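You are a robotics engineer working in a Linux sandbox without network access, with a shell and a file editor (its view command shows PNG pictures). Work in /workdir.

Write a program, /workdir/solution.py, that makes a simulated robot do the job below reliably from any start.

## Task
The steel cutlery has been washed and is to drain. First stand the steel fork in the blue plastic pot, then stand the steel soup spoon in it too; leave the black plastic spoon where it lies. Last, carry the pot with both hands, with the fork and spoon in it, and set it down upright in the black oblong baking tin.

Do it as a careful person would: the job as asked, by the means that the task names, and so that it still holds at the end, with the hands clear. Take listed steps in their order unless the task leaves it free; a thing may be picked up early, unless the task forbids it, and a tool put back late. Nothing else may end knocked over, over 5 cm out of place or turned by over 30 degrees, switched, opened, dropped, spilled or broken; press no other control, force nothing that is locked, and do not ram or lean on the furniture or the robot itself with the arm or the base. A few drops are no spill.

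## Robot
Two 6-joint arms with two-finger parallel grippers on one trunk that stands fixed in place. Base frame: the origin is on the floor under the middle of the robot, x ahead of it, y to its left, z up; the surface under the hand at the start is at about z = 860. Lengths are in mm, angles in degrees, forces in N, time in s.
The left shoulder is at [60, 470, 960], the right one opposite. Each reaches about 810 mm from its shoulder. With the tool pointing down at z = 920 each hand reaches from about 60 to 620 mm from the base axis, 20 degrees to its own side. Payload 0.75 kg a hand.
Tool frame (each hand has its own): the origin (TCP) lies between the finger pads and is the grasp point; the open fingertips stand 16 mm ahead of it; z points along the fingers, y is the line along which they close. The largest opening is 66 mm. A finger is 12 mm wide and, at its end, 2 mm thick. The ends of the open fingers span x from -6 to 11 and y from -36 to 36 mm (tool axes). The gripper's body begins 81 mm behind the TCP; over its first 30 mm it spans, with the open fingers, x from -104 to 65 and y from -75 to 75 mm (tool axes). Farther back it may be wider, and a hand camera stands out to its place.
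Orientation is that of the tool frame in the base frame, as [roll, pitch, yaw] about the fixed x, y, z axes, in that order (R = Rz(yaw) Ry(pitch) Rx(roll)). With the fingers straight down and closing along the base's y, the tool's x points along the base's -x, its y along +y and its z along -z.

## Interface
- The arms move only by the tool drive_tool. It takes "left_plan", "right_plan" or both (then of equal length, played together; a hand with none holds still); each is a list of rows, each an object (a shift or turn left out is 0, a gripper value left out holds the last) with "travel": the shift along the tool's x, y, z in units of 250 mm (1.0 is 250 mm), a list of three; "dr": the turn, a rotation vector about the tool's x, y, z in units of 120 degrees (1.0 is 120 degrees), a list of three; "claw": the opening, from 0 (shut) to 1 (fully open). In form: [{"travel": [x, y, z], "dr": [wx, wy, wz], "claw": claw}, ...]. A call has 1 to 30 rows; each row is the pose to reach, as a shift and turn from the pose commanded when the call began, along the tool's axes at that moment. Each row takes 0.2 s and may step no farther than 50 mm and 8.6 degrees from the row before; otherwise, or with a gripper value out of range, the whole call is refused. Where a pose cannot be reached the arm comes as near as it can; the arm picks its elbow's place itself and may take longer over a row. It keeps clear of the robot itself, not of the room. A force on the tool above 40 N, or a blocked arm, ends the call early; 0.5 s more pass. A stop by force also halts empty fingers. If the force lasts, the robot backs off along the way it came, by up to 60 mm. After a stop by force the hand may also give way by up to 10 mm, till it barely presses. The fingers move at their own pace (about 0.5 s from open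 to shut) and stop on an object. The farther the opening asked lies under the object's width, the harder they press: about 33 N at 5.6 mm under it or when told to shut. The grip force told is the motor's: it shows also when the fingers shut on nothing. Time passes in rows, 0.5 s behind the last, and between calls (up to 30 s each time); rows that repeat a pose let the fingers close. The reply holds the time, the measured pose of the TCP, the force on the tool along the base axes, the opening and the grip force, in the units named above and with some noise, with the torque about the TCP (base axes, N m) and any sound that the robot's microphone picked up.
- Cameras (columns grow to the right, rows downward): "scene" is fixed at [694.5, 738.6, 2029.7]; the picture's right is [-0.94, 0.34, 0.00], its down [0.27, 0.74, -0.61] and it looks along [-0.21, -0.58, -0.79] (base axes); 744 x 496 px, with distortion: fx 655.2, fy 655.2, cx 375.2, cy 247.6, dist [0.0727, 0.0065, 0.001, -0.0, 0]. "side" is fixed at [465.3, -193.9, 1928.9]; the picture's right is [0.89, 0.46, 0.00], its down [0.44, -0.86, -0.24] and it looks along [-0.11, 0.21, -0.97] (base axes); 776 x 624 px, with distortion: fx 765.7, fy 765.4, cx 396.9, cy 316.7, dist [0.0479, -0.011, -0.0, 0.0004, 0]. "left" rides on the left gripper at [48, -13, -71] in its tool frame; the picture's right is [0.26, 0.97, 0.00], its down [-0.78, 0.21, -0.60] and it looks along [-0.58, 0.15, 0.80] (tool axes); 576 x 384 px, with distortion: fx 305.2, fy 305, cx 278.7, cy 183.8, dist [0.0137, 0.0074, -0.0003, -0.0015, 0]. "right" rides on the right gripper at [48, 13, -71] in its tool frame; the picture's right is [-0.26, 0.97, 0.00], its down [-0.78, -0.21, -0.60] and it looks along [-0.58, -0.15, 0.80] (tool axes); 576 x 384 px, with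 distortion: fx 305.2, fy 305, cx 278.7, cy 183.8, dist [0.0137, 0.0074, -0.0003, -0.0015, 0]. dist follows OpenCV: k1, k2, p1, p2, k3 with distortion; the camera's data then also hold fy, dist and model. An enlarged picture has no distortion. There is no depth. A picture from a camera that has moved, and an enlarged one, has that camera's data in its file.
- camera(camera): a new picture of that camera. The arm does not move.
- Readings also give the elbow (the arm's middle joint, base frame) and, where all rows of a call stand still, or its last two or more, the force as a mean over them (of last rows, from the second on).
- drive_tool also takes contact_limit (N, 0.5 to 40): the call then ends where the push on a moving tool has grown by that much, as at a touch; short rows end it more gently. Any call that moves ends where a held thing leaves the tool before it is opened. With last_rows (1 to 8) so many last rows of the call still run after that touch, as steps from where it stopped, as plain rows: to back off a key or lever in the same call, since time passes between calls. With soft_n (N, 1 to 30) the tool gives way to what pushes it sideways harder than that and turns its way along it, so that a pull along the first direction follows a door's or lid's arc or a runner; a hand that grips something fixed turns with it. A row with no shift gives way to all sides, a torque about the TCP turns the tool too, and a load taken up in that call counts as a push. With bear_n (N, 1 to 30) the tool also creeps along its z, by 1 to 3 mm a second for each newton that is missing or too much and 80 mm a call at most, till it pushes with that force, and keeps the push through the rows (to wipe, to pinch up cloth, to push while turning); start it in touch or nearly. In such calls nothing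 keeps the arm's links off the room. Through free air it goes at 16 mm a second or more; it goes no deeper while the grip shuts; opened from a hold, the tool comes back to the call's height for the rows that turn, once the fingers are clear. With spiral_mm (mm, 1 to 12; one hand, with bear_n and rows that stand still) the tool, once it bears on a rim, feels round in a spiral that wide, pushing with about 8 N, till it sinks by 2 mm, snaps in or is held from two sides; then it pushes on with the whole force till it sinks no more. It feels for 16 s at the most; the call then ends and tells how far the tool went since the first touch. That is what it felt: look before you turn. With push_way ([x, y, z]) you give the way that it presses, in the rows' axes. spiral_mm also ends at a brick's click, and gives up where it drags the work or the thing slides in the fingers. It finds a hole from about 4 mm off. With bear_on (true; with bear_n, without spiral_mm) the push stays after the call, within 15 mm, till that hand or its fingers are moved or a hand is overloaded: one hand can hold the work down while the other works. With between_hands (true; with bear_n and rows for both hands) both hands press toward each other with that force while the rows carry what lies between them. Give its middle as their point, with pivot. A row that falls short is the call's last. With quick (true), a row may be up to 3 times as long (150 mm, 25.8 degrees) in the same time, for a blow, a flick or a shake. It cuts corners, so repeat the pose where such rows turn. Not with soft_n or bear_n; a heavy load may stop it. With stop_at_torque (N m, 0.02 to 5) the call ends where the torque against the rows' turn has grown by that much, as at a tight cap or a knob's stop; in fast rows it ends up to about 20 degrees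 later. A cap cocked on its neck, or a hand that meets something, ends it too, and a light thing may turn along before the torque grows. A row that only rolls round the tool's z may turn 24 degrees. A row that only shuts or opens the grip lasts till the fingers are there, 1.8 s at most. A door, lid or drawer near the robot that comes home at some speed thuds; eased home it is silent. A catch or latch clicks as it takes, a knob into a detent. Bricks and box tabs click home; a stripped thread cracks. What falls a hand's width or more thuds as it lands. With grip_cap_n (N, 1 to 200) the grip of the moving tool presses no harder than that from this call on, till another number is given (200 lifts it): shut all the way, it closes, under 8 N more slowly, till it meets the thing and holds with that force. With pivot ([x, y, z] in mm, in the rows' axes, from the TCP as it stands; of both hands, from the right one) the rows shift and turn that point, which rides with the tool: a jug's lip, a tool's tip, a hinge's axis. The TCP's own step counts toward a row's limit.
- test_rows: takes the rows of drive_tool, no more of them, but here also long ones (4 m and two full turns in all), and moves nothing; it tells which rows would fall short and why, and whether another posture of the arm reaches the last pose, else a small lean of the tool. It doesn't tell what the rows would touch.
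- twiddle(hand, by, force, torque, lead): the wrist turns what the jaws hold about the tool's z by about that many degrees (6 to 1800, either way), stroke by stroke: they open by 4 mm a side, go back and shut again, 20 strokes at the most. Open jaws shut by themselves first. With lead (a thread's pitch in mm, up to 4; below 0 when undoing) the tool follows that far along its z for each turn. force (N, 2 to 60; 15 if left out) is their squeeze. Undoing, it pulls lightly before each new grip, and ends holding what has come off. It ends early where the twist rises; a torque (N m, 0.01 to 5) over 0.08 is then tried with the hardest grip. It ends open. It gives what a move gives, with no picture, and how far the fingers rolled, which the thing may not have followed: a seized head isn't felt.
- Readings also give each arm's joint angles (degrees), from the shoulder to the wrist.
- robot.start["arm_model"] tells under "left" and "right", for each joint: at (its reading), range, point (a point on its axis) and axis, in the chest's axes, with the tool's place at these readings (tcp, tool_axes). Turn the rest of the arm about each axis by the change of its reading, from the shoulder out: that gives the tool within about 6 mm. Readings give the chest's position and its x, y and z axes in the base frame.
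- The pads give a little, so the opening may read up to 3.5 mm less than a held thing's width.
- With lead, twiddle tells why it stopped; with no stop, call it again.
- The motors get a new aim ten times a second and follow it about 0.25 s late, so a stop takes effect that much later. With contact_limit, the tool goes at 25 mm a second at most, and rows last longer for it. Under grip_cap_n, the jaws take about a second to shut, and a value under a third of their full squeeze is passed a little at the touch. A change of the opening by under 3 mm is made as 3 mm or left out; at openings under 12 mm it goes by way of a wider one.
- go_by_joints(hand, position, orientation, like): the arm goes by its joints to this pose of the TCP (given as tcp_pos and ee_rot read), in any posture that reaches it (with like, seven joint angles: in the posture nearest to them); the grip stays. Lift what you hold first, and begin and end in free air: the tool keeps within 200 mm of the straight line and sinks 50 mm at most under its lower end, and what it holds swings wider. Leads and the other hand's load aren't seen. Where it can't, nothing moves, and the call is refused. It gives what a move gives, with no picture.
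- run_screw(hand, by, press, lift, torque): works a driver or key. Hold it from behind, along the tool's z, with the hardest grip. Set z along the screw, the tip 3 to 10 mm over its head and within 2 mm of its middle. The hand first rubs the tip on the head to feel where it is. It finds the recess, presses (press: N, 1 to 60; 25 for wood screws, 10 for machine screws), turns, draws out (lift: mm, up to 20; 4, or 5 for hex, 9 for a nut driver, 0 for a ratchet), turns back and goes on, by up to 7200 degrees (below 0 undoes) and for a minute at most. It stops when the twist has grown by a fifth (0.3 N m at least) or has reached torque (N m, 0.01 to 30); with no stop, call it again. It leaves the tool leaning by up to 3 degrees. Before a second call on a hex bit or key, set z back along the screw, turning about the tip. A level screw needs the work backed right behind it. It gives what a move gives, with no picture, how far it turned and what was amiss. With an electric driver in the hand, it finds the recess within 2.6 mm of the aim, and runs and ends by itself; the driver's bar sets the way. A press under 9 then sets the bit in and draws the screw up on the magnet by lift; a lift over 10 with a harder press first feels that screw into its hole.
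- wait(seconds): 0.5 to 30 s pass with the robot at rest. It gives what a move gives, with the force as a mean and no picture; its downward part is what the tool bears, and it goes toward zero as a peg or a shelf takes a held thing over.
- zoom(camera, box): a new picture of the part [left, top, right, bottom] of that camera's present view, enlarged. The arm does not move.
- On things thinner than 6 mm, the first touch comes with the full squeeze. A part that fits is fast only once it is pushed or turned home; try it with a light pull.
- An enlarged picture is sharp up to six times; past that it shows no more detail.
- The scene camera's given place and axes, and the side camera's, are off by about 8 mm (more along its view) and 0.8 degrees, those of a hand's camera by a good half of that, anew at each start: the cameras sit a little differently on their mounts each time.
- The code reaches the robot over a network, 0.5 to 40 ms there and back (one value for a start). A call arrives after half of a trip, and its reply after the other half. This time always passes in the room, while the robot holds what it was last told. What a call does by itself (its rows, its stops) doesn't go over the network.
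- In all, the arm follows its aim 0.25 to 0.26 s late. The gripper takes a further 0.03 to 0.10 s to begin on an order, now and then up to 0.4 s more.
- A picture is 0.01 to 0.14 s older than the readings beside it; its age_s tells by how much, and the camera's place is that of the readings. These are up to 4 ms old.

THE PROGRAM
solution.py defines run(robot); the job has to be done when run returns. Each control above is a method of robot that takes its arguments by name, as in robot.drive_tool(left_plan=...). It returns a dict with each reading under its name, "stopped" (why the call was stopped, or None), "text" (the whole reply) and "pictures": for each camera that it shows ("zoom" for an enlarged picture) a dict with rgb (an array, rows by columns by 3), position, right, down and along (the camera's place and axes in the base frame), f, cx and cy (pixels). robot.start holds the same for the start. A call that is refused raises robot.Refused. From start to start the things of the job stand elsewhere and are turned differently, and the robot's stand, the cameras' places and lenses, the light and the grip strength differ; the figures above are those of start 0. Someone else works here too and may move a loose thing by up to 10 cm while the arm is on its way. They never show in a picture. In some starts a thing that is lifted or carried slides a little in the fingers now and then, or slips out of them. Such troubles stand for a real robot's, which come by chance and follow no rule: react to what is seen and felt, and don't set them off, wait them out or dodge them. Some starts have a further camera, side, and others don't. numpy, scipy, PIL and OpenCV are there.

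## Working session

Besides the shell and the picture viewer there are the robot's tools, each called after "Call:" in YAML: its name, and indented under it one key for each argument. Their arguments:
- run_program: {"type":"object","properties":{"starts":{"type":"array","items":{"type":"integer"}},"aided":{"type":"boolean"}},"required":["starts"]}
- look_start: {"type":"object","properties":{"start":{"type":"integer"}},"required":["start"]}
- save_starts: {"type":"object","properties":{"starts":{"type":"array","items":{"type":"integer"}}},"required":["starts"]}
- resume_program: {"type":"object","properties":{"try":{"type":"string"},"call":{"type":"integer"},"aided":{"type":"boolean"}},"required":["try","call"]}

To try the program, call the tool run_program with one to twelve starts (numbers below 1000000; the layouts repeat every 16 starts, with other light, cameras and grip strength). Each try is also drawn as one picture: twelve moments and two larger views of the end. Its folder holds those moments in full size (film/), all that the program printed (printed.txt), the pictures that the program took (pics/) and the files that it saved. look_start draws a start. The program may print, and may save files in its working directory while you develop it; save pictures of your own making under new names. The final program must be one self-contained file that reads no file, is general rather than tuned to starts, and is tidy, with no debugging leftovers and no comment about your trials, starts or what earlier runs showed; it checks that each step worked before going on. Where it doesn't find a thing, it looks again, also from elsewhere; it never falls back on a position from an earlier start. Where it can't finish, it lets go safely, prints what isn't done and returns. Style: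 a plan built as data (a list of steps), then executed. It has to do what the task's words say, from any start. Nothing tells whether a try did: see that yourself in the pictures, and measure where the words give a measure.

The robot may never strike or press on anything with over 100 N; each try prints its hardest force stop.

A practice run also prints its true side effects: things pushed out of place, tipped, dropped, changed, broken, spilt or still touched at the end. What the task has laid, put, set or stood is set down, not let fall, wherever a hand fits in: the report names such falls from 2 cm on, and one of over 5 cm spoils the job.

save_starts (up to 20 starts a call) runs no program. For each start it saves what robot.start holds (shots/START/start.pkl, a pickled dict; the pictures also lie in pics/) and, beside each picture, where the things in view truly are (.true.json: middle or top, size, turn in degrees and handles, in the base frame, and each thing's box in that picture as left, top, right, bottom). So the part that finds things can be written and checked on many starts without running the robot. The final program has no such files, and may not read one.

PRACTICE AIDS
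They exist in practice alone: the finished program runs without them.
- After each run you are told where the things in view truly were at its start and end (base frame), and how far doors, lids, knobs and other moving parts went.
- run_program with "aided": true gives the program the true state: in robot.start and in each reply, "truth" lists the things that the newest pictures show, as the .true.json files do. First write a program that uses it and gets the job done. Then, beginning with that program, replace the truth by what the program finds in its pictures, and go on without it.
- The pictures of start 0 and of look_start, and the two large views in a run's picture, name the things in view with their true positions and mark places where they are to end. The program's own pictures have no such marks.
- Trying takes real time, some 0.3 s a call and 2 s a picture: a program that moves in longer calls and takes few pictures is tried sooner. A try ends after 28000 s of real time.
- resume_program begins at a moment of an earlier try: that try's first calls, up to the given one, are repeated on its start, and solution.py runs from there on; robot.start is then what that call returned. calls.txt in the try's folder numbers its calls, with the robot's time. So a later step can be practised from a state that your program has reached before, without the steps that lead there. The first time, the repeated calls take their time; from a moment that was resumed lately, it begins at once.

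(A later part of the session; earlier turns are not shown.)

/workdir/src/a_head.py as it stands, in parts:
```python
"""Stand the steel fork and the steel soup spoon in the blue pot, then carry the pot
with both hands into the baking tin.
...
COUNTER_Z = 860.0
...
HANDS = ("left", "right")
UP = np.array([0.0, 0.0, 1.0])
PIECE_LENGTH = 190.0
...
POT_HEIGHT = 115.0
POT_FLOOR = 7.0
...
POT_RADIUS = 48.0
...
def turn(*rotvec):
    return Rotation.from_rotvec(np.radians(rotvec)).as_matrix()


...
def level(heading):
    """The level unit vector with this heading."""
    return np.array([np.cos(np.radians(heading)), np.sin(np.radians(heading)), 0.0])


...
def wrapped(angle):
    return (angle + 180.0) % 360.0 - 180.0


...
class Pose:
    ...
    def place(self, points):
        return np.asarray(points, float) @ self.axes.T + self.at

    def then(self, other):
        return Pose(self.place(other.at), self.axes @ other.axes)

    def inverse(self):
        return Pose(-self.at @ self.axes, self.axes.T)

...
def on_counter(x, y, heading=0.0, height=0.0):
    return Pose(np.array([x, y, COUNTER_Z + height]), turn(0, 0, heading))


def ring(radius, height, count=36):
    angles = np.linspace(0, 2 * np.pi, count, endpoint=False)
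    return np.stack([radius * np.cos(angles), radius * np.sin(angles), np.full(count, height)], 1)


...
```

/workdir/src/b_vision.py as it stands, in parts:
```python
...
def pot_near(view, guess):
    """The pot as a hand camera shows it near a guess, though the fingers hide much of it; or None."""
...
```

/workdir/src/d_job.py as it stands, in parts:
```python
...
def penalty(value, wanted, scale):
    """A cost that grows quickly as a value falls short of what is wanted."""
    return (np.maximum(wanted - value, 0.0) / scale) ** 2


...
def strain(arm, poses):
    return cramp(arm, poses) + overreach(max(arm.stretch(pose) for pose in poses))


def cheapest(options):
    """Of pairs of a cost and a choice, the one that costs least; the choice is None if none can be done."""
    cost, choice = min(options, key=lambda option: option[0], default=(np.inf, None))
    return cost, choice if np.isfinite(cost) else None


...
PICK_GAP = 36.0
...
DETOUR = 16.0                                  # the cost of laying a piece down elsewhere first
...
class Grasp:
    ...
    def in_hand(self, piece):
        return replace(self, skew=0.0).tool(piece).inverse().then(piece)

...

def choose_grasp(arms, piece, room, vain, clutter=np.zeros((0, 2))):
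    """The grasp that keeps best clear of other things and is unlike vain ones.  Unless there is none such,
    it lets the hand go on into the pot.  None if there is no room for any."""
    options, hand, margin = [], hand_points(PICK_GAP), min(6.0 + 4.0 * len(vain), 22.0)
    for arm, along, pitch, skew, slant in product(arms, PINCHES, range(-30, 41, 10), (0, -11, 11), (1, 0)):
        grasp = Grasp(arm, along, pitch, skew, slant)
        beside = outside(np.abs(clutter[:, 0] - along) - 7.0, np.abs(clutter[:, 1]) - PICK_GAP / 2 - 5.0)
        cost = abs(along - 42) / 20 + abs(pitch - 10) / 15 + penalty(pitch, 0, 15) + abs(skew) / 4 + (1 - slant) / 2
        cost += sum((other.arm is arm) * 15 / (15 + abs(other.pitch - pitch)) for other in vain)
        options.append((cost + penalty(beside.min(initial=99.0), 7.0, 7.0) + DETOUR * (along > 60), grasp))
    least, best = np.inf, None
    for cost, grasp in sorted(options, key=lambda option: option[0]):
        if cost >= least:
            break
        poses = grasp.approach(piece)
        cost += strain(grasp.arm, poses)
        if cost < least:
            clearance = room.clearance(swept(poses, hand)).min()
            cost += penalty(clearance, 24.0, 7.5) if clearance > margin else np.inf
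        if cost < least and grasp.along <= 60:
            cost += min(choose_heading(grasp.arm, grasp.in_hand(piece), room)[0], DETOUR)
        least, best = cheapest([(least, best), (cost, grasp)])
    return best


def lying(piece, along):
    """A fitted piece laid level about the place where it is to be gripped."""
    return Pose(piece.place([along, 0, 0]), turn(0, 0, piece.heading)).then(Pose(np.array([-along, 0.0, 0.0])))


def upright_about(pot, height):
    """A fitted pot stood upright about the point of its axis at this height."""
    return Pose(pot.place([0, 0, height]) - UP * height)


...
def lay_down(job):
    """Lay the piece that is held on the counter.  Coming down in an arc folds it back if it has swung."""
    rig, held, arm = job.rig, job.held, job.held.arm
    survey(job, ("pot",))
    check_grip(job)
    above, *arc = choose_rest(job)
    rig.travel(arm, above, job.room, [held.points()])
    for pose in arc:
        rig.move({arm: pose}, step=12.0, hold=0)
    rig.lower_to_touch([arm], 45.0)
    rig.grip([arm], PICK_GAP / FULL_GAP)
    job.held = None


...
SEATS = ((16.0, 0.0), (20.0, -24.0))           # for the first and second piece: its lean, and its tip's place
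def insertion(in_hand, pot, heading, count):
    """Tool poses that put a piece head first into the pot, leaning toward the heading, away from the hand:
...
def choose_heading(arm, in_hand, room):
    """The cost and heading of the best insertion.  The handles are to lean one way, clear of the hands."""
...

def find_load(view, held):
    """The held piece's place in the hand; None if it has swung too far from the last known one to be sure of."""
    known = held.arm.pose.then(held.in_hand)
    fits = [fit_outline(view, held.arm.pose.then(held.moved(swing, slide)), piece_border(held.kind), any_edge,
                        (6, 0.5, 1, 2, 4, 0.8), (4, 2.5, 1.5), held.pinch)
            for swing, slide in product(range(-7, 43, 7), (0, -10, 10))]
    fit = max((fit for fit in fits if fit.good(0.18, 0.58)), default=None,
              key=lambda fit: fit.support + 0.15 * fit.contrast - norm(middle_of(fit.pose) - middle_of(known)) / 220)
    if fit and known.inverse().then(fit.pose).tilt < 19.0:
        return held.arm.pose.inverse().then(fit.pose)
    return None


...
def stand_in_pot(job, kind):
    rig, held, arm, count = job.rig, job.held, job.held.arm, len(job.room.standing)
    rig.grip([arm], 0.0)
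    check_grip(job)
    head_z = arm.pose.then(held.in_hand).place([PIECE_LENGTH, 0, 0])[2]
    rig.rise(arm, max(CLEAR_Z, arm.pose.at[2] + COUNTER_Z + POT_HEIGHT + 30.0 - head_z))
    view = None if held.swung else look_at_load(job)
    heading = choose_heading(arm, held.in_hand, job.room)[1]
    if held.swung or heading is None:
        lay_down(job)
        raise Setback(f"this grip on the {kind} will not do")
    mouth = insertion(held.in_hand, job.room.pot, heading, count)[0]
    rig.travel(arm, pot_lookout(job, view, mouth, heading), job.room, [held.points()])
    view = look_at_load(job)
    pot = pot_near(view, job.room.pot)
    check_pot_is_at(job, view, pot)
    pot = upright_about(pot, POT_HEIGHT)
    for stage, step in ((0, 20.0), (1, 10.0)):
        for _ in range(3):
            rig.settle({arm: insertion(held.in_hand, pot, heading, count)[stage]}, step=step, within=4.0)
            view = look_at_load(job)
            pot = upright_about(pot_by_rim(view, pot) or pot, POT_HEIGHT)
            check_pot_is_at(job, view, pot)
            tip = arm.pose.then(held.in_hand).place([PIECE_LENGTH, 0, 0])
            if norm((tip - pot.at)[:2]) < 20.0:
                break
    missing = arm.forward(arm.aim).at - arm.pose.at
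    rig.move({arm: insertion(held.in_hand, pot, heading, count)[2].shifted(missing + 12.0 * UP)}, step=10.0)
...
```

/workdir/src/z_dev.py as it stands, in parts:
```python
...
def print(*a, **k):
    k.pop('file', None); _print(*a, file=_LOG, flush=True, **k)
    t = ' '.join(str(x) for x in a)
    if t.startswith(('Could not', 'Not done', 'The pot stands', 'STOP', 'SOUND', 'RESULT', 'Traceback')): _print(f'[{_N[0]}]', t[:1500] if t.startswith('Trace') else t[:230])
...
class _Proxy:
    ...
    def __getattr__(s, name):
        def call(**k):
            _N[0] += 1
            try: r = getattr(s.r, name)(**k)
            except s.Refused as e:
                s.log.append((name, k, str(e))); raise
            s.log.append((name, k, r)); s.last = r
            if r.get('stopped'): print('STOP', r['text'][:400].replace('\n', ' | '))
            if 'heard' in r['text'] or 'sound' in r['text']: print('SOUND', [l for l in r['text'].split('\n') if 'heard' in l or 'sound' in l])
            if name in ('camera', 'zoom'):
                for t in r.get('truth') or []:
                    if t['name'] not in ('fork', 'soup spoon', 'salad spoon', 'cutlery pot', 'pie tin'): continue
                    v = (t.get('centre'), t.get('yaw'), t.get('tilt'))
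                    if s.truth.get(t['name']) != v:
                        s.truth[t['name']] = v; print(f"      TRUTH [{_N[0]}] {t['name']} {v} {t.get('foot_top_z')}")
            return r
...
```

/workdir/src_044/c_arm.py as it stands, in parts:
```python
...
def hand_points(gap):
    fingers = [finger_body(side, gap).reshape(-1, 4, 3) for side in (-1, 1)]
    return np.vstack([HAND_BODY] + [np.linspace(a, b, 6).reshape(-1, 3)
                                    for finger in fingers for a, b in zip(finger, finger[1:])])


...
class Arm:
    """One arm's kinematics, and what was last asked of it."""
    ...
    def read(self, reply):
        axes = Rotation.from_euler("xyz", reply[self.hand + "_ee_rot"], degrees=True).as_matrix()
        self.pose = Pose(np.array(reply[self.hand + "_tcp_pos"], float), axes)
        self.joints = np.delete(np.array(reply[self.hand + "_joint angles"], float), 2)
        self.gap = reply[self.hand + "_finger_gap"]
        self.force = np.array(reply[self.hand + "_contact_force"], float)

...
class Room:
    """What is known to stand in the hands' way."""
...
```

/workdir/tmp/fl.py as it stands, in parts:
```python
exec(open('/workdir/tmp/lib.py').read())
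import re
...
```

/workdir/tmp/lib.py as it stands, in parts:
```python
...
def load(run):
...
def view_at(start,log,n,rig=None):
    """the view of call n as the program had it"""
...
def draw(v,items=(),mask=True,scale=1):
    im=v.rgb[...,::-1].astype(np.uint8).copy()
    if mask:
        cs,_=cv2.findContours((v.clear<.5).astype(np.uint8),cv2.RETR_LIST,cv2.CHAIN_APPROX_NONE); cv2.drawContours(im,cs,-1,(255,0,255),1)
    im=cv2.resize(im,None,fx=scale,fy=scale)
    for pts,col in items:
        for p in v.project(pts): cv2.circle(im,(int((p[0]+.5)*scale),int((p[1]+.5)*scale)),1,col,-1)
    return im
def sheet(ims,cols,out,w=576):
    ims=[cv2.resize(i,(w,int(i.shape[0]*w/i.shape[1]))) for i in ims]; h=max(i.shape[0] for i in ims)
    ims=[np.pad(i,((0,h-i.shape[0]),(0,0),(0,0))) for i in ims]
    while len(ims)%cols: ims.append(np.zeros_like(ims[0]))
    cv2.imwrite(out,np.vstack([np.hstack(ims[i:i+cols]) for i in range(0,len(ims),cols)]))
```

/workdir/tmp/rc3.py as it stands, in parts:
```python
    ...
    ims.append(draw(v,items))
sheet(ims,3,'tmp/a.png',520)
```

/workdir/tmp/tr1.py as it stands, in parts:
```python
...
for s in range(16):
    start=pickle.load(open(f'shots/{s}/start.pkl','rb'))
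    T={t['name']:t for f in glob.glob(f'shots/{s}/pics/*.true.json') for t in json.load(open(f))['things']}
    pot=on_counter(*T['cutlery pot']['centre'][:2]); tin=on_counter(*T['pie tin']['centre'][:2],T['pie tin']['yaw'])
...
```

```bash
cd /workdir && sed -n '/== stand the spoon/,/this grip/p' runs/051_start104/trace.txt | grep -v "lower_to_touch\|recognise\|find_pot" | cut -c1-190 | head -42; echo; awk '/^\[18[5-9]\]/{f=1} f' runs/051_start106/trace.txt | sed -n '1,16p' | cut -c1-190; python3 tmp/fl.py 051_start104 051_start106 | grep spoon | cut -c1-220
```

```text
== stand the spoon in the pot
[111] t=141.0 grip<stand_in_pot r n=7 p=[ 344.  -190.6  943.7] d=[-0.5  1.  -1.7] dR=[ 0.2 -0.2  0.1] F=[2.8, 1.6, -8.5] gap=11.4 g=29.1
[112] t=142.9 move<rise<stand_in_pot r n=7 p=[ 343.8 -191.1 1059.7] d=[-0.7  0.5 -0.3] dR=[0. 0. 0.] F=[-10.8, -10.0, -7.5] gap=11.4 g=28.9
   [113] pot_lookout  [] -> <[ 377.  -114.6 1155.7] h30 t140.8>
[114] t=150.3 travel<stand_in_pot r n=30 p=[ 377.  -114.7 1153.4] d=[-0.  -0.1 -2.3] dR=[ 0.   0.2 -0.3] F=[10.0, 13.8, 8.2] gap=11.4 g=29.1
[115] t=151.0 travel<stand_in_pot r n=1 p=[ 377.  -114.8 1153.4] d=[-0.  -0.2 -2.3] dR=[ 0.   0.2 -0.3] F=[9.7, 12.6, 8.7] gap=11.4 g=28.8
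   [116] best_of pot_near 0.88/0.98 0.88/0.98 0.88/0.98 [] -> <[383.  76. 877.] h0 t5.5>
   [116] pot_mismatch  [] -> 0.00
[117] t=155.3 move<settle<stand_in_pot r n=13 p=[ 417.4   83.9 1144.8] d=[-1.9 -0.6 -2. ] dR=[0.1 0.3 0.1] F=[-6.4, -17.5, -1.7] gap=11.4 g=29.1
   [118] pot_by_rim  [] -> None
   [118] pot_mismatch  [] -> 0.00
[119] t=158.1 move<settle<stand_in_pot r n=7 p=[ 411.4   81.9 1097.6] d=[-1.9  0.3 -1.1] dR=[0.3 0.4 0.4] F=[1.7, 1.7, 5.2] gap=11.4 g=28.1
   [120] pot_by_rim  [] -> None
   [120] pot_mismatch  [] -> 0.62
[121] t=161.0 move<rise<check_pot_is_at r n=8 p=[ 411.7   83.7 1166.2] d=[-1.6  2.1 -3.8] dR=[-0.3  0.4  0.2] F=[-0.6, 2.5, -8.0] gap=11.4 g=29.1
[122] t=167.6 travel<park<survey r n=30 p=[ 347.2 -328.3 1123.9] d=[37.2 11.7 -6.1] dR=[-5.4 -7.3  7.2] F=[11.4, 7.4, 7.0] gap=11.4 g=28.9
[123] t=169.7 travel<park<survey r n=8 p=[ 311.1 -340.3 1129.5] d=[ 1.1 -0.3 -0.5] dR=[-0.  -0.1  0.2] F=[12.3, 6.9, 6.6] gap=11.4 g=28.6
   [126] survey  [] -> {pot: <[415.1  45.7 859.8] h-0 t0.0>, tin: <[620.1 167.  860. ] h92 t0.0>}
Could not stand the spoon in the pot: the pot is not under the hand.
== stand the spoon in the pot
[127] t=173.0 grip<stand_in_pot r n=7 p=[ 310.6 -340.7 1129.3] d=[ 0.6 -0.7 -0.7] dR=[-0.  -0.1  0.2] F=[9.8, 5.0, 3.6] gap=11.4 g=29.2
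   [130] survey  [] -> {pot: <[386.2  51.  859.9] h0 t0.1>, tin: <[593.7 174.4 860. ] h91 t0.0>}
[131] t=181.7 travel<lay_down<stand_in_pot r n=30 p=[ 349.2 -369.3 1102.6] d=[-3.2  1.1 -1.4] dR=[2.  7.5 8.1] F=[2.2, -0.4, 4.2] gap=11.4 g=29.1
[132] t=183.6 travel<lay_down<stand_in_pot r n=7 p=[ 351.9 -369.9 1102.4] d=[-0.5  0.5 -1.6] dR=[0.2 0.5 0. ] F=[-1.8, -2.8, 0.7] gap=11.4 g=28.9
[133] t=185.5 move<lay_down<stand_in_pot r n=7 p=[ 352.2 -369.3 1034.9] d=[-0.2  1.1  0.9] dR=[ 0.3  0.1 -0. ] F=[1.5, 0.0, 6.5] gap=11.4 g=28.7
[134] t=187.0 move<lay_down<stand_in_pot r n=5 p=[ 345.8 -329.8 1020.1] d=[0.5 0.4 0.2] dR=[0.3 0.1 0.1] F=[-7.7, -10.3, -3.7] gap=11.4 g=28.8
[135] t=188.6 move<lay_down<stand_in_pot r n=5 p=[ 339.1 -294.8  997.4] d=[-0.1  0.8 -0. ] dR=[0.4 0.2 0.1] F=[-7.1, -10.2, -1.7] gap=11.4 g=29.2
[136] t=190.1 move<lay_down<stand_in_pot r n=5 p=[ 334.8 -268.5  968.3] d=[0.2 0.6 0.1] dR=[0.3 0.2 0.1] F=[-7.4, -11.2, -1.1] gap=11.4 g=29.4
[137] t=191.6 move<lay_down<stand_in_pot r n=5 p=[ 331.3 -251.4  935. ] d=[-0.3  1.1  0.8] dR=[ 0.6  0.2 -0.1] F=[-6.5, -9.8, 2.0] gap=11.4 g=28.6
[138] t=193.1 move<lay_down<stand_in_pot r n=5 p=[ 331.4 -246.2  901.1] d=[0.8 0.6 3.4] dR=[ 0.3 -0.3 -0.3] F=[1.2, 1.4, 9.4] gap=11.4 g=29.1
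[156] t=210.9 grip<lay_down<stand_in_pot r n=7 p=[ 330.  -245.6  873.3] d=[-0.6  1.2  2.8] dR=[ 0.1 -0.3 -0.2] F=[-0.9, 2.2, 10.9] gap=35.0 g=0.1
Could not stand the spoon in the pot: this grip on the spoon will not do.
== stand the spoon in the pot
[195] t=264.7 grip<stand_in_pot r n=7 p=[ 339.1 -252.4  946.6] d=[ 2.2  0.2 -0.3] dR=[ 0.4 -0.  -0.2] F=[3.1, 2.8, -8.8] gap=11.4 g=28.5
[196] t=266.6 move<rise<stand_in_pot r n=7 p=[ 339.4 -252.4 1059.7] d=[ 2.5  0.2 -0.3] dR=[ 0.3  0.  -0.1] F=[1.5, 0.9, -7.6] gap=11.4 g=28.9
   [197] pot_lookout  [] -> <[ 271.6   66.6 1161.2] h29 t124.8>
[198] t=274.3 travel<stand_in_pot r n=30 p=[ 359.8 -112.9 1093.2] d=[  88.2 -179.5  -68. ] dR=[  82.5   45.7 -118.7] F=[-7.4, -13.3, -7.5] gap=11.4 g=28.7
[199] t=280.8 travel<stand_in_pot r n=30 p=[ 272.2   65.8 1160. ] d=[ 0.6 -0.8 -1.2] dR=[ 0.8  0.9 -0.6] F=[-2.3, -17.8, -7.6] gap=11.4 g=28.8
[200] t=281.9 travel<stand_in_pot r n=3 p=[ 271.    67.4 1160.6] d=[-0.6  0.8 -0.6] dR=[ 0.4  0.4 -0.1] F=[-0.9, -14.0, -6.5] gap=11.4 g=29.1
   [201] best_of pot_near 0.38/0.92 0.39/0.90 0.38/0.92 [] -> <[367.6  68.2 858.5] h0 t2.8>
   [201] pot_mismatch  [] -> 0.00
[202] t=285.7 move<settle<stand_in_pot r n=9 p=[ 397.8   80.7 1134.3] d=[-0.2  1.1 -1. ] dR=[ 0.2  0.5 -0. ] F=[-8.3, -17.7, -5.3] gap=11.4 g=29.0

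[185] t=244.3 move<hover<pick_up r n=3 p=[ 424.4 -173.9  879.9] d=[ 0.1  0.9 -0.3] dR=[-0.2 -0.   0. ] F=[0.6, 0.0, -8.2] gap=27.0 g=0.1
[186] t=245.3 move<hover<pick_up r n=2 p=[ 423.4 -174.7  877. ] d=[-0.9  0.1 -1.1] dR=[-0.2  0.1  0.1] F=[4.7, 5.4, 4.5] gap=27.0 g=0.0
[187] t=247.4 grip<pick_up r n=7 p=[ 423.3 -174.8  876.7] d=[-1.   0.  -1.4] dR=[-0.1  0.1  0.1] F=[-2.9, -2.5, 2.9] gap=11.5 g=33.1
[188] t=249.6 move<pick_up r n=8 p=[ 421.6 -175.   946. ] d=[-2.7 -0.2 -2.1] dR=[-0.   0.2  0.1] F=[-1.2, 0.4, -9.5] gap=11.5 g=32.7
== stand the spoon in the pot
[189] t=251.5 grip<stand_in_pot r n=7 p=[ 421.8 -175.2  946.9] d=[-2.5 -0.4 -1.2] dR=[0.1 0.1 0.1] F=[0.0, 0.7, -8.3] gap=11.5 g=32.8
[190] t=253.5 move<rise<stand_in_pot r n=7 p=[ 422.3 -175.9 1059.6] d=[-2.  -1.1 -0.4] dR=[ 0.  -0.1  0. ] F=[-17.8, -17.0, -11.4] gap=11.5 g=32.5
[192] t=256.0 move<rise<park r n=3 p=[ 422.7 -174.8 1068.3] d=[-1.6  0.  -1.7] dR=[0.1 0.  0.2] F=[-15.5, -14.3, -10.6] gap=11.5 g=33.1
[193] t=260.5 travel<park<survey r n=20 p=[ 310.6 -339.4 1131. ] d=[0.6 0.6 1. ] dR=[-0.  -0.1 -0. ] F=[11.6, 6.7, 8.3] gap=11.5 g=33.0
   [196] best_of find_pot 1.00/0.98 [] -> <[387.9 128.5 859.8] h0 t0.1>
   [196] find_pot  [] -> <[387.9 128.5 859.8] h0 t0.1>
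   [196] survey  [] -> {pot: <[387.9 128.5 859.8] h0 t0.1>, tin: <[602.2 117.2 860. ] h90 t0.0>}
[197] t=268.8 travel<lay_down<stand_in_pot r n=30 p=[ 349.3 -368.8 1103. ] d=[-3.1  1.6 -1.3] dR=[1.9 7.5 8. ] F=[0.0, -2.0, 2.7] gap=11.5 g=33.0
[198] t=270.8 travel<lay_down<stand_in_pot r n=7 p=[ 352.7 -369.9 1103.1] d=[ 0.3  0.5 -1.2] dR=[0.4 0.4 0. ] F=[-1.7, -2.9, 0.4] gap=11.5 g=33.1
[199] t=272.7 move<lay_down<stand_in_pot r n=7 p=[ 352.9 -367.7 1035.1] d=[0.5 2.7 0.8] dR=[0.4 0.1 0.1] F=[1.1, 1.2, 6.1] gap=11.5 g=33.7
[200] t=274.3 move<lay_down<stand_in_pot r n=5 p=[ 345.  -330.1 1018.8] d=[-0.3 -0.1 -1.4] dR=[0.4 0.1 0.1] F=[-8.7, -10.1, -4.3] gap=11.5 g=33.0
051_start104 113 spoon known: sw-4 sl-2 s1.00 c2.03 n0.44 | top: sw-4 sl-2 s1.00 c2.03 n0.44 ; sw-5 sl-2 s1.00 c2.01 n0.43 ; sw-8 sl-7 s0.98 c1.97 n0.41 => sw-4 sl-2
051_start104 116 spoon known: sw-5 sl-2 s1.00 c1.82 n0.43 | top: sw-5 sl-3 s1.00 c1.83 n0.43 ; sw-5 sl-2 s1.00 c1.82 n0.43 ; sw-5 sl-2 s1.00 c1.81 n0.43 => sw-5 sl-2
051_start104 118 spoon known: sw-6 sl-2 s0.93 c1.67 n0.43 | top: sw-7 sl-3 s0.94 c1.68 n0.42 ; sw-6 sl-3 s0.93 c1.67 n0.43 ; sw-6 sl-2 s0.93 c1.67 n0.43 => sw-7 sl-3
051_start104 120 spoon known: sw-6 sl-3 s0.96 c1.90 n0.43 | top: sw-8 sl-7 s0.98 c1.89 n0.41 ; sw-6 sl-3 s0.96 c1.90 n0.43 ; sw-7 sl-4 s0.96 c1.88 n0.42 => sw-8 sl-7
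051_start104 128 spoon known: sw-7 sl-7 s1.00 c2.05 n0.41 | top: sw-5 sl-3 s1.00 c2.07 n0.44 ; sw-5 sl-3 s1.00 c2.07 n0.44 ; sw-5 sl-3 s1.00 c2.05 n0.44 => sw-7 sl-7
051_start104 197 spoon known: sw-0 sl-1 s0.99 c2.09 n0.42 | top: sw-0 sl-1 s0.99 c2.09 n0.42 ; sw-0 sl-1 s0.99 c2.09 n0.41 ; sw-1 sl-1 s0.99 c2.08 n0.41 => sw-0 sl-1
051_start104 201 spoon known: sw+3 sl-2 s0.96 c2.28 n0.43 | top: sw+3 sl-2 s0.96 c2.28 n0.43 ; sw+3 sl-2 s0.95 c2.24 n0.44 ; sw+2 sl-9 s0.93 c2.24 n0.39 => sw+3 sl-2
051_start104 203 spoon known: sw+4 sl-2 s0.98 c2.21 n0.43 | top: sw+4 sl-2 s0.98 c2.21 n0.43 ; sw+2 sl-19 s0.95 c2.26 n0.39 ; sw-6 sl-1 s0.96 c2.08 n0.40 => sw+4 sl-2
051_start104 205 spoon known: sw+4 sl-2 s0.98 c2.25 n0.42 | top: sw+4 sl-3 s0.99 c2.35 n0.41 ; sw+4 sl-2 s0.98 c2.25 n0.42 ; sw+5 sl+5 s0.93 c2.05 n0.40 => sw+4 sl-3
051_start104 222 spoon known: sw+2 sl-2 s0.95 c2.18 n0.43 | top: sw-5 sl-16 s0.96 c2.27 n0.39 ; sw+2 sl-2 s0.95 c2.18 n0.43 ; sw+2 sl+6 s0.93 c2.07 n0.41 => sw+2 sl-2
051_start106 191 spoon known: sw-3 sl-0 s0.87 c1.63 n0.55 | top: sw-6 sl-7 s0.89 c1.74 n0.51 ; sw-3 sl-0 s0.87 c1.63 n0.54 ; sw-3 sl-0 s0.87 c1.63 n0.55 => sw-6 sl-7
051_start106 258 spoon known: sw-1 sl+0 s1.00 c1.78 n0.52 | top: sw-1 sl+0 s1.00 c1.78 n0.52 ; sw-2 sl-0 s1.00 c1.77 n0.52 ; sw-1 sl-0 s0.99 c1.77 n0.54 => sw-1 sl+0
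051_start106 262 spoon known: sw-0 sl-2 s0.74 c1.32 n0.51 | top: sw+5 sl-3 s0.98 c2.04 n0.58 ; sw+5 sl-3 s0.98 c2.04 n0.57 ; sw+5 sl-3 s0.98 c2.04 n0.56 => sw+5 sl-3
051_start106 265 spoon known: sw+5 sl-1 s0.95 c2.09 n0.59 | top: sw+5 sl-1 s0.95 c2.09 n0.59 ; sw+5 sl-1 s0.94 c2.12 n0.58 ; sw+5 sl-1 s0.94 c2.04 n0.58 => sw+5 sl-1
051_start106 267 spoon known: sw+5 sl-3 s0.99 c2.34 n0.56 | top: sw+5 sl-3 s0.99 c2.34 n0.56 ; sw+5 sl-3 s0.96 c2.29 n0.56 ; sw+4 sl-5 s0.95 c2.28 n0.54 => sw+5 sl-3
051_start106 290 spoon known: sw+2 sl-1 s0.94 c1.98 n0.57 | top: sw+2 sl-1 s0.94 c1.98 n0.57 ; sw+1 sl-3 s0.93 c1.98 n0.55 ; sw+1 sl-1 s0.87 c1.88 n0.56 => sw+2 sl-1
```

```bash
cd /workdir && python3 - <<'EOF'
exec(open('/workdir/tmp/lib.py').read())
start,log=load('051_start104'); ims=[]
pot=None
for n in (116,118,120,201,203,205):
    v,rig=view_at(start,log,n)
    if n==116: f=pot_near(v,Pose(np.array([383,76,877.]))); pot=upright_about(f,POT_HEIGHT); print(f.at,f.axes[:,2]*57,pot.at)
    if n==201: f=pot_near(v,Pose(np.array([367.6,68.2,858.5]))); pot=upright_about(f,POT_HEIGHT); print(f.at,f.axes[:,2]*57,pot.at)
    im=draw(v,[(pot.place(ring(POT_RADIUS,POT_HEIGHT,90)),(0,255,0))]); cv2.putText(im,str(n),(5,22),0,.7,(0,255,0),2); ims.append(im)
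sheet(ims,3,'tmp/a.png',540)
EOF
grep -A12 "^   \[201\] best_of" runs/051_start104/trace.txt | cut -c1-170
```

```text
[383.   75.9 877.2] [ 2.3 -5.  56.7] [387.6  65.8 876.7]
[367.6  67.9 858.5] [ 0.2 -2.6 56.9] [367.9  62.7 858.4]
   [201] best_of pot_near 0.38/0.92 0.39/0.90 0.38/0.92 [] -> <[367.6  68.2 858.5] h0 t2.8>
   [201] pot_mismatch  [] -> 0.00
[202] t=285.7 move<settle<stand_in_pot r n=9 p=[ 397.8   80.7 1134.3] d=[-0.2  1.1 -1. ] dR=[ 0.2  0.5 -0. ] F=[-8.3, -17.7, -5.3] gap=11.4 g=29.0
   [203] pot_by_rim  [] -> <[374.   63.2 859.4] h-0 t0.1>
   [203] pot_mismatch  [] -> 0.00
[204] t=288.8 move<settle<stand_in_pot r n=7 p=[ 399.5   77.  1088. ] d=[ 0.7  0.1 -1.8] dR=[0.1 0.3 0. ] F=[-0.8, 4.0, 4.2] gap=11.4 g=28.8
   [205] pot_by_rim  [] -> <[376.8  58.4 860.2] h0 t0.1>
   [205] pot_mismatch  [] -> 0.00
[206] t=292.9 move<stand_in_pot r n=10 p=[ 386.3   63.6 1020.4] d=[-0.1  0.2  0.2] dR=[-0.1  0.2  0.1] F=[1.2, 2.9, 4.0] gap=11.4 g=29.4
[207] t=293.8 move<lower_to_touch<stand_in_pot r n=2 p=[ 386.1   63.  1018.6] d=[-0.3 -0.4 -0. ] dR=[0.1 0.2 0.1] F=[0.2, 1.9, 5.4] gap=11.4 g=29.2
[208] t=294.7 move<lower_to_touch<stand_in_pot r n=2 p=[ 385.9   62.9 1015.7] d=[-0.5 -0.5 -1.3] dR=[0.  0.1 0.1] F=[-1.7, -2.0, 3.6] gap=11.4 g=29.0
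[209] t=295.6 move<lower_to_touch<stand_in_pot r n=2 p=[ 386.1   63.1 1014.9] d=[-0.3 -0.3 -0.5] dR=[-0.   0.1  0.1] F=[-0.9, -1.0, 4.7] gap=11.4 g=29.0
[210] t=296.6 move<lower_to_touch<stand_in_pot r n=2 p=[ 385.9   63.5 1014.1] d=[-0.5  0.1  0.3] dR=[0.  0.1 0.2] F=[0.3, 2.1, 4.8] gap=11.4 g=29.2
```

View /workdir/tmp/a.png

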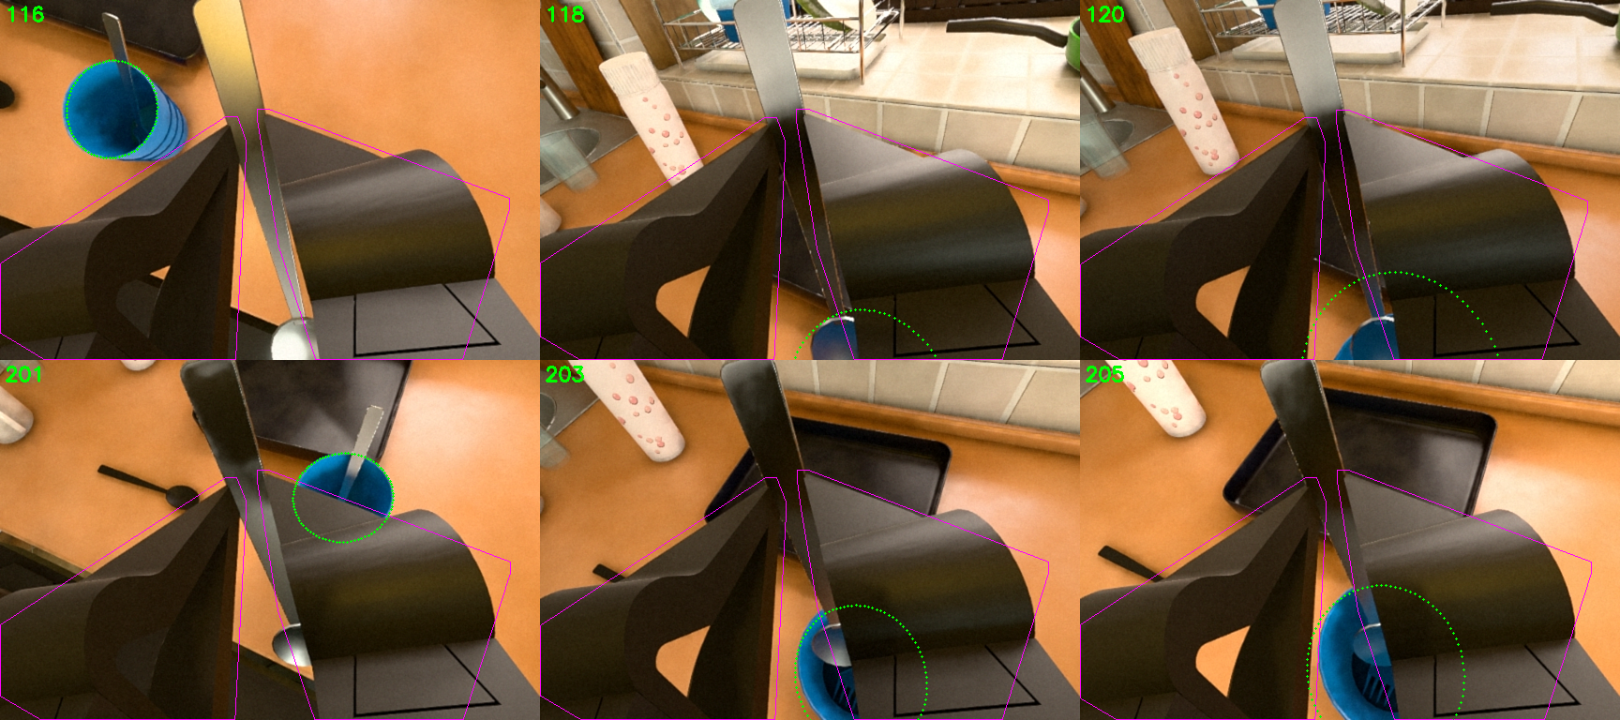

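```bash
cd /workdir && cat > tmp/gr2.py <<'EOF'
exec(open('/workdir/tmp/lib.py').read())
src=open('/workdir/src/d_job.py').read(); f=src[src.index('def choose_grasp'):src.index('def lying')]
variants={'old':f,'new':f.replace('penalty(pitch, 0, 15)','penalty(pitch, 0, 7)').replace('grasp.in_hand(piece), room','replace(grasp, pitch=grasp.pitch - 6.0).in_hand(piece), room')}
for s in range(int(sys.argv[1]),16,2):
    start=pickle.load(open(f'shots/{s}/start.pkl','rb'))
    T={t['name']:t for f in glob.glob(f'shots/{s}/pics/*.true.json') for t in json.load(open(f))['things']}
    pot=on_counter(*T['cutlery pot']['centre'][:2]); tin=on_counter(*T['pie tin']['centre'][:2],T['pie tin']['yaw'])
    arms=[Arm(h,start) for h in HANDS]; o=f'{s:2d}'
    for name,code in variants.items():
        exec(code.replace('return best','return best,least')); room=Room(pot,tin); o+=f' || {name}'
        for k in ('fork','soup spoon'):
            p=on_counter(*T[k]['centre'][:2],T[k]['yaw'],5).then(Pose(np.array([-95.,0,0])))
            g,c=choose_grasp(arms,p,room,[])
            if g is None: o+=' none'; room.standing[k]=0; continue
            cs=[choose_heading(g.arm,replace(g,pitch=g.pitch+d).in_hand(p),room) for d in (-8,0,8)]
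            o+=f" {g.arm.hand[0]} s{g.along} a{g.pitch} k{g.skew} c{c:.1f} "+'/'.join(f'{x[0]:.0f}' for x in cs)+' |'
            room.standing[k]=cs[1][1] or 0
    print(o,flush=True)
EOF
(python3 tmp/gr2.py 0 > tmp/o0 & python3 tmp/gr2.py 1 > tmp/o1; wait); sort -n tmp/o0 tmp/o1
```

```text
 0 || old l s42 a10 k0 c0.0 0/0/0 | r s42 a0 k0 c2.6 1/2/3 | || new l s42 a10 k0 c0.0 0/0/0 | r s42 a0 k0 c2.1 1/2/3 |
 1 || old l s49 a0 k0 c3.2 4/0/0 | l s42 a20 k0 c2.7 0/0/1 | || new l s42 a0 k0 c4.6 0/0/0 | l s42 a30 k0 c2.1 0/1/3 |
 2 || old l s42 a10 k0 c0.0 0/0/1 | r s42 a0 k0 c2.5 1/2/3 | || new l s42 a10 k0 c0.0 0/0/1 | r s42 a0 k0 c1.9 1/2/3 |
 3 || old l s42 a-10 k0 c5.9 inf/2/1 | r s42 a0 k0 c5.2 0/1/1 | || new l s35 a-10 k0 c11.4 3/1/1 | r s42 a0 k0 c4.8 0/1/1 |
 4 || old l s42 a10 k0 c0.7 1/1/1 | r s42 a10 k0 c1.8 1/2/3 | || new l s42 a10 k0 c0.6 1/1/1 | r s42 a10 k0 c1.3 1/2/3 |
 5 || old l s28 a40 k-11 c7.3 0/0/0 | r s49 a0 k0 c4.5 4/3/6 | || new l s28 a40 k-11 c7.3 0/0/0 | r s42 a0 k0 c3.6 3/4/6 |
 6 || old l s42 a0 k0 c0.9 0/0/0 | r s42 a0 k0 c2.6 1/2/3 | || new l s42 a10 k0 c0.9 0/0/1 | r s42 a0 k0 c2.0 1/2/3 |
 7 || old l s28 a20 k11 c5.5 0/1/2 | r s42 a0 k0 c2.7 2/2/3 | || new l s35 a30 k0 c4.8 1/2/4 | r s42 a0 k0 c3.1 2/3/4 |
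 8 || old l s42 a0 k0 c1.2 0/0/0 | r s42 a0 k0 c2.7 1/2/3 | || new l s42 a0 k0 c1.2 0/0/0 | r s42 a0 k0 c2.0 1/2/3 |
 9 || old l s42 a10 k0 c0.0 0/0/0 | r s42 a-10 k0 c5.2 inf/3/5 | || new l s42 a10 k0 c0.0 0/0/0 | r s42 a0 k0 c4.4 3/6/inf |
10 || old l s42 a10 k0 c0.0 0/0/0 | r s42 a-10 k0 c7.7 inf/6/9 | || new l s42 a10 k0 c0.0 0/0/0 | r s42 a0 k0 c7.4 6/inf/inf |
11 || old l s42 a10 k0 c0.0 0/0/0 | r s42 a0 k0 c2.8 2/2/4 | || new l s42 a10 k0 c0.0 0/0/0 | r s42 a0 k0 c2.5 2/2/4 |
12 || old l s42 a10 k0 c0.0 0/0/0 | l s42 a10 k0 c0.2 0/0/0 | || new l s42 a10 k0 c0.0 0/0/0 | l s42 a10 k0 c0.2 0/0/0 |
13 || old l s42 a10 k0 c0.0 0/0/0 | r s42 a0 k0 c2.2 1/1/2 | || new l s42 a10 k0 c0.0 0/0/0 | r s42 a0 k0 c1.9 1/1/2 |
14 || old l s42 a10 k0 c0.0 0/0/1 | r s42 a0 k0 c2.3 1/2/3 | || new l s42 a10 k0 c0.0 0/0/1 | r s42 a0 k0 c1.9 1/2/3 |
15 || old l s42 a0 k0 c2.0 2/1/2 | l s42 a0 k0 c1.4 0/1/2 | || new l s42 a10 k0 c1.6 1/2/4 | l s42 a0 k0 c0.8 0/0/1 |
```

```bash
cd /workdir && cp -r src src_051 && python3 - <<'EOF'
p='src/d_job.py'; s=open(p).read()
old=s[s.index('SEATS = '):s.index('def find_load')]
new='''SEATS = ((16.0, 0.0), (20.0, -24.0))           # for the first and second piece: the best lean, and its tip's place


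@dataclass
class Stance:
    """How a piece is put into the pot: head first, leaning toward a heading, away from the hand."""
    heading: float
    lean: float
    seat: float          # of its tip on the pot's floor, toward the heading

    def poses(self, in_hand, pot):
        """Tool poses with the piece's tip over the pot's mouth, within it, and on its floor."""
        axes = turn(0, 0, self.heading + 180.0) @ turn(0, 90.0 - self.lean, 0)
        places = ((-2.0, POT_HEIGHT + 22.0), (0.25 * self.seat - 2.0, POT_HEIGHT - 25.0), (self.seat, POT_FLOOR))
        tips = [pot.at + level(self.heading) * ahead + UP * height for ahead, height in places]
        return [Pose(tip - axes[:, 0] * PIECE_LENGTH, axes).then(in_hand.inverse()) for tip in tips]


def choose_stance(arm, in_hand, room):
    """The best stance and its cost.  The handles are to lean one way, clear of the hands."""
    wished, (lean, seat) = next(iter(room.standing.values()), 0.0), SEATS[len(room.standing)]
    options, points = [], hand_points(PICK_GAP)
    for heading, more in product(range(-90, 91, 15), (0, -6, 5)):
        stance = Stance(heading, lean + more, seat)
        poses = stance.poses(in_hand, room.pot)
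        cost = abs(wrapped(heading - wished)) / 25 + abs(more) / 3 + strain(arm, poses)
        if np.isfinite(cost):
            hand = poses[-1].place(points)
            clearance = min(replace(room, standing={}).clearance(hand).min(), hand[:, 2].min() - COUNTER_Z)
            options.append((cost + penalty(clearance, 16.0, 5.0) if clearance > 4.0 else np.inf, stance))
    return cheapest(options)


'''
s=s.replace(old,new)
s=s.replace('''            cost += min(choose_heading(grasp.arm, grasp.in_hand(piece), room)[0], DETOUR)
''','''            holds = (replace(grasp, pitch=grasp.pitch + error).in_hand(piece) for error in (-6.0, 6.0))
            cost += np.mean([min(choose_stance(grasp.arm, hold, room)[0], DETOUR) for hold in holds])
''')
s=s.replace('penalty(pitch, 0, 15)','penalty(pitch, 0, 8)')
s=s.replace('''    rig, held, arm, count = job.rig, job.held, job.held.arm, len(job.room.standing)
''','''    rig, held, arm = job.rig, job.held, job.held.arm
''')
s=s.replace('''    heading = choose_heading(arm, held.in_hand, job.room)[1]
    if held.swung or heading is None:''','''    stance = choose_stance(arm, held.in_hand, job.room)[1]
    if held.swung or not stance:''')
s=s.replace('''    mouth = insertion(held.in_hand, job.room.pot, heading, count)[0]
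''','''    mouth, heading = stance.poses(held.in_hand, job.room.pot)[0], stance.heading
''')
s=s.replace('insertion(held.in_hand, pot, heading, count)','stance.poses(held.in_hand, pot)')
open(p,'w').write(s)
EOF
grep -n "insertion\|choose_heading(" src/*.py; cat > tmp/gr2.py <<'EOF'
exec(open('/workdir/tmp/lib.py').read())
src=open('/workdir/src/d_job.py').read(); f=src[src.index('def choose_grasp'):src.index('def lying')]
exec(f.replace('return best','return best,least'))
for s in range(int(sys.argv[1]),16,2):
    start=pickle.load(open(f'shots/{s}/start.pkl','rb'))
    T={t['name']:t for f in glob.glob(f'shots/{s}/pics/*.true.json') for t in json.load(open(f))['things']}
    pot=on_counter(*T['cutlery pot']['centre'][:2]); tin=on_counter(*T['pie tin']['centre'][:2],T['pie tin']['yaw'])
    arms=[Arm(h,start) for h in HANDS]; o=f'{s:2d}'
    room=Room(pot,tin)
    for k in ('fork','soup spoon'):
        p=on_counter(*T[k]['centre'][:2],T[k]['yaw'],5).then(Pose(np.array([-95.,0,0])))
        t=time.time(); g,c=choose_grasp(arms,p,room,[]); t=time.time()-t
        if g is None: o+=' none'; room.standing[k]=0; continue
        cs=[choose_stance(g.arm,replace(g,pitch=g.pitch+d).in_hand(p),room) for d in (-12,-6,0,6,12)]
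        o+=f" {g.arm.hand[0]} s{g.along} a{g.pitch} k{g.skew} c{c:.1f} {t:.0f}s "+' '.join(f'{x[0]:.0f}'+(f'({x[1].heading},{x[1].lean:.0f})' if x[1] else '') for x in cs)+' |'
        room.standing[k]=cs[2][1].heading
    print(o,flush=True)
EOF
(python3 tmp/gr2.py 0 > tmp/o0 & python3 tmp/gr2.py 1 > tmp/o1; wait); sort -n tmp/o0 tmp/o1
```

```text
 0 l s42 a10 k0 c0.1 0s 0(0,16) 0(0,16) 0(0,16) 0(0,16) 1(-15,16) | r s42 a0 k0 c2.7 0s 3(30,20) 1(30,20) 2(45,20) 3(45,20) 4(45,14) |
 1 l s49 a0 k0 c4.2 1s inf 2(0,16) 0(0,16) 0(0,16) 0(0,16) | l s42 a20 k0 c2.9 1s 0(0,20) 0(0,20) 0(0,20) 1(0,20) 1(-15,20) |
 2 l s42 a10 k0 c0.3 0s 0(0,16) 0(0,16) 0(0,16) 1(0,16) 1(-15,16) | r s42 a0 k0 c2.6 1s 3(30,20) 1(30,20) 2(45,20) 3(45,20) 4(45,14) |
 3 l s56 a0 k0 c8.4 1s inf 7(-15,21) 2(-15,16) 1(-15,16) 1(-30,16) | r s42 a0 k0 c5.0 1s 1(-15,20) 0(-15,20) 1(0,20) 1(0,20) 1(0,20) |
 4 l s42 a10 k0 c0.9 0s 0(0,16) 1(-15,16) 1(-15,16) 1(-30,16) 2(-30,16) | r s42 a10 k0 c1.8 1s 1(15,20) 1(15,20) 2(30,20) 2(30,20) 4(45,20) |
 5 l s28 a40 k-11 c7.4 1s 0(0,16) 0(0,16) 0(0,16) 0(0,16) 1(0,16) | r s42 a0 k0 c4.7 2s 3(45,20) 3(45,20) 4(60,20) 5(60,14) 6(60,14) |
 6 l s42 a0 k0 c0.9 0s 2(0,16) 0(0,16) 0(0,16) 0(0,16) 0(0,16) | r s42 a0 k0 c2.8 1s 3(30,20) 1(30,20) 2(45,20) 3(45,20) 4(45,14) |
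 7 l s28 a20 k11 c5.7 1s 0(0,16) 0(0,16) 1(-15,16) 1(-30,16) 2(-30,16) | r s42 a0 k0 c2.9 1s 3(15,20) 2(30,20) 2(30,20) 3(45,20) 4(45,20) |
 8 l s42 a0 k0 c1.2 0s 2(0,16) 0(0,16) 0(0,16) 0(0,16) 0(0,16) | r s42 a0 k0 c2.8 1s 3(30,20) 1(30,20) 2(45,20) 3(45,20) 4(45,14) |
 9 l s42 a10 k0 c0.0 0s 0(0,16) 0(0,16) 0(0,16) 0(0,16) 0(0,16) | r s42 a0 k0 c5.7 2s 4(45,20) 4(45,20) 5(45,14) 6(45,14) 9(45,14) |
10 l s42 a10 k0 c0.0 0s 0(0,16) 0(0,16) 0(0,16) 0(0,16) 0(0,16) | r s42 a0 k0 c8.2 3s 6(45,14) 6(45,14) 7(45,14) 9(45,14) inf |
11 l s42 a10 k0 c0.0 0s 0(0,16) 0(0,16) 0(0,16) 0(0,16) 0(0,16) | r s42 a0 k0 c3.2 1s 3(30,20) 2(45,20) 2(45,20) 3(45,20) 5(45,14) |
12 l s42 a10 k0 c0.0 0s 0(0,16) 0(0,16) 0(0,16) 0(0,16) 0(0,16) | l s42 a10 k0 c0.2 0s 0(0,20) 0(0,20) 0(0,20) 0(0,20) 0(0,20) |
13 l s42 a10 k0 c0.1 0s 0(0,16) 0(0,16) 0(0,16) 0(0,16) 1(-15,16) | r s42 a0 k0 c2.3 1s 2(15,20) 1(30,20) 1(30,20) 2(45,20) 3(45,20) |
14 l s42 a10 k0 c0.2 0s 0(0,16) 0(0,16) 0(0,16) 0(0,16) 1(-15,16) | r s42 a0 k0 c2.4 1s 3(15,20) 1(30,20) 2(30,20) 2(45,20) 4(45,20) |
15 l s42 a0 k0 c2.2 1s 3(-15,16) 1(-30,16) 1(-30,16) 2(-30,16) 3(-45,16) | l s42 a0 k0 c1.5 1s 1(-30,20) 0(-30,20) 1(-45,20) 2(-45,20) 3(-45,14) |
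```

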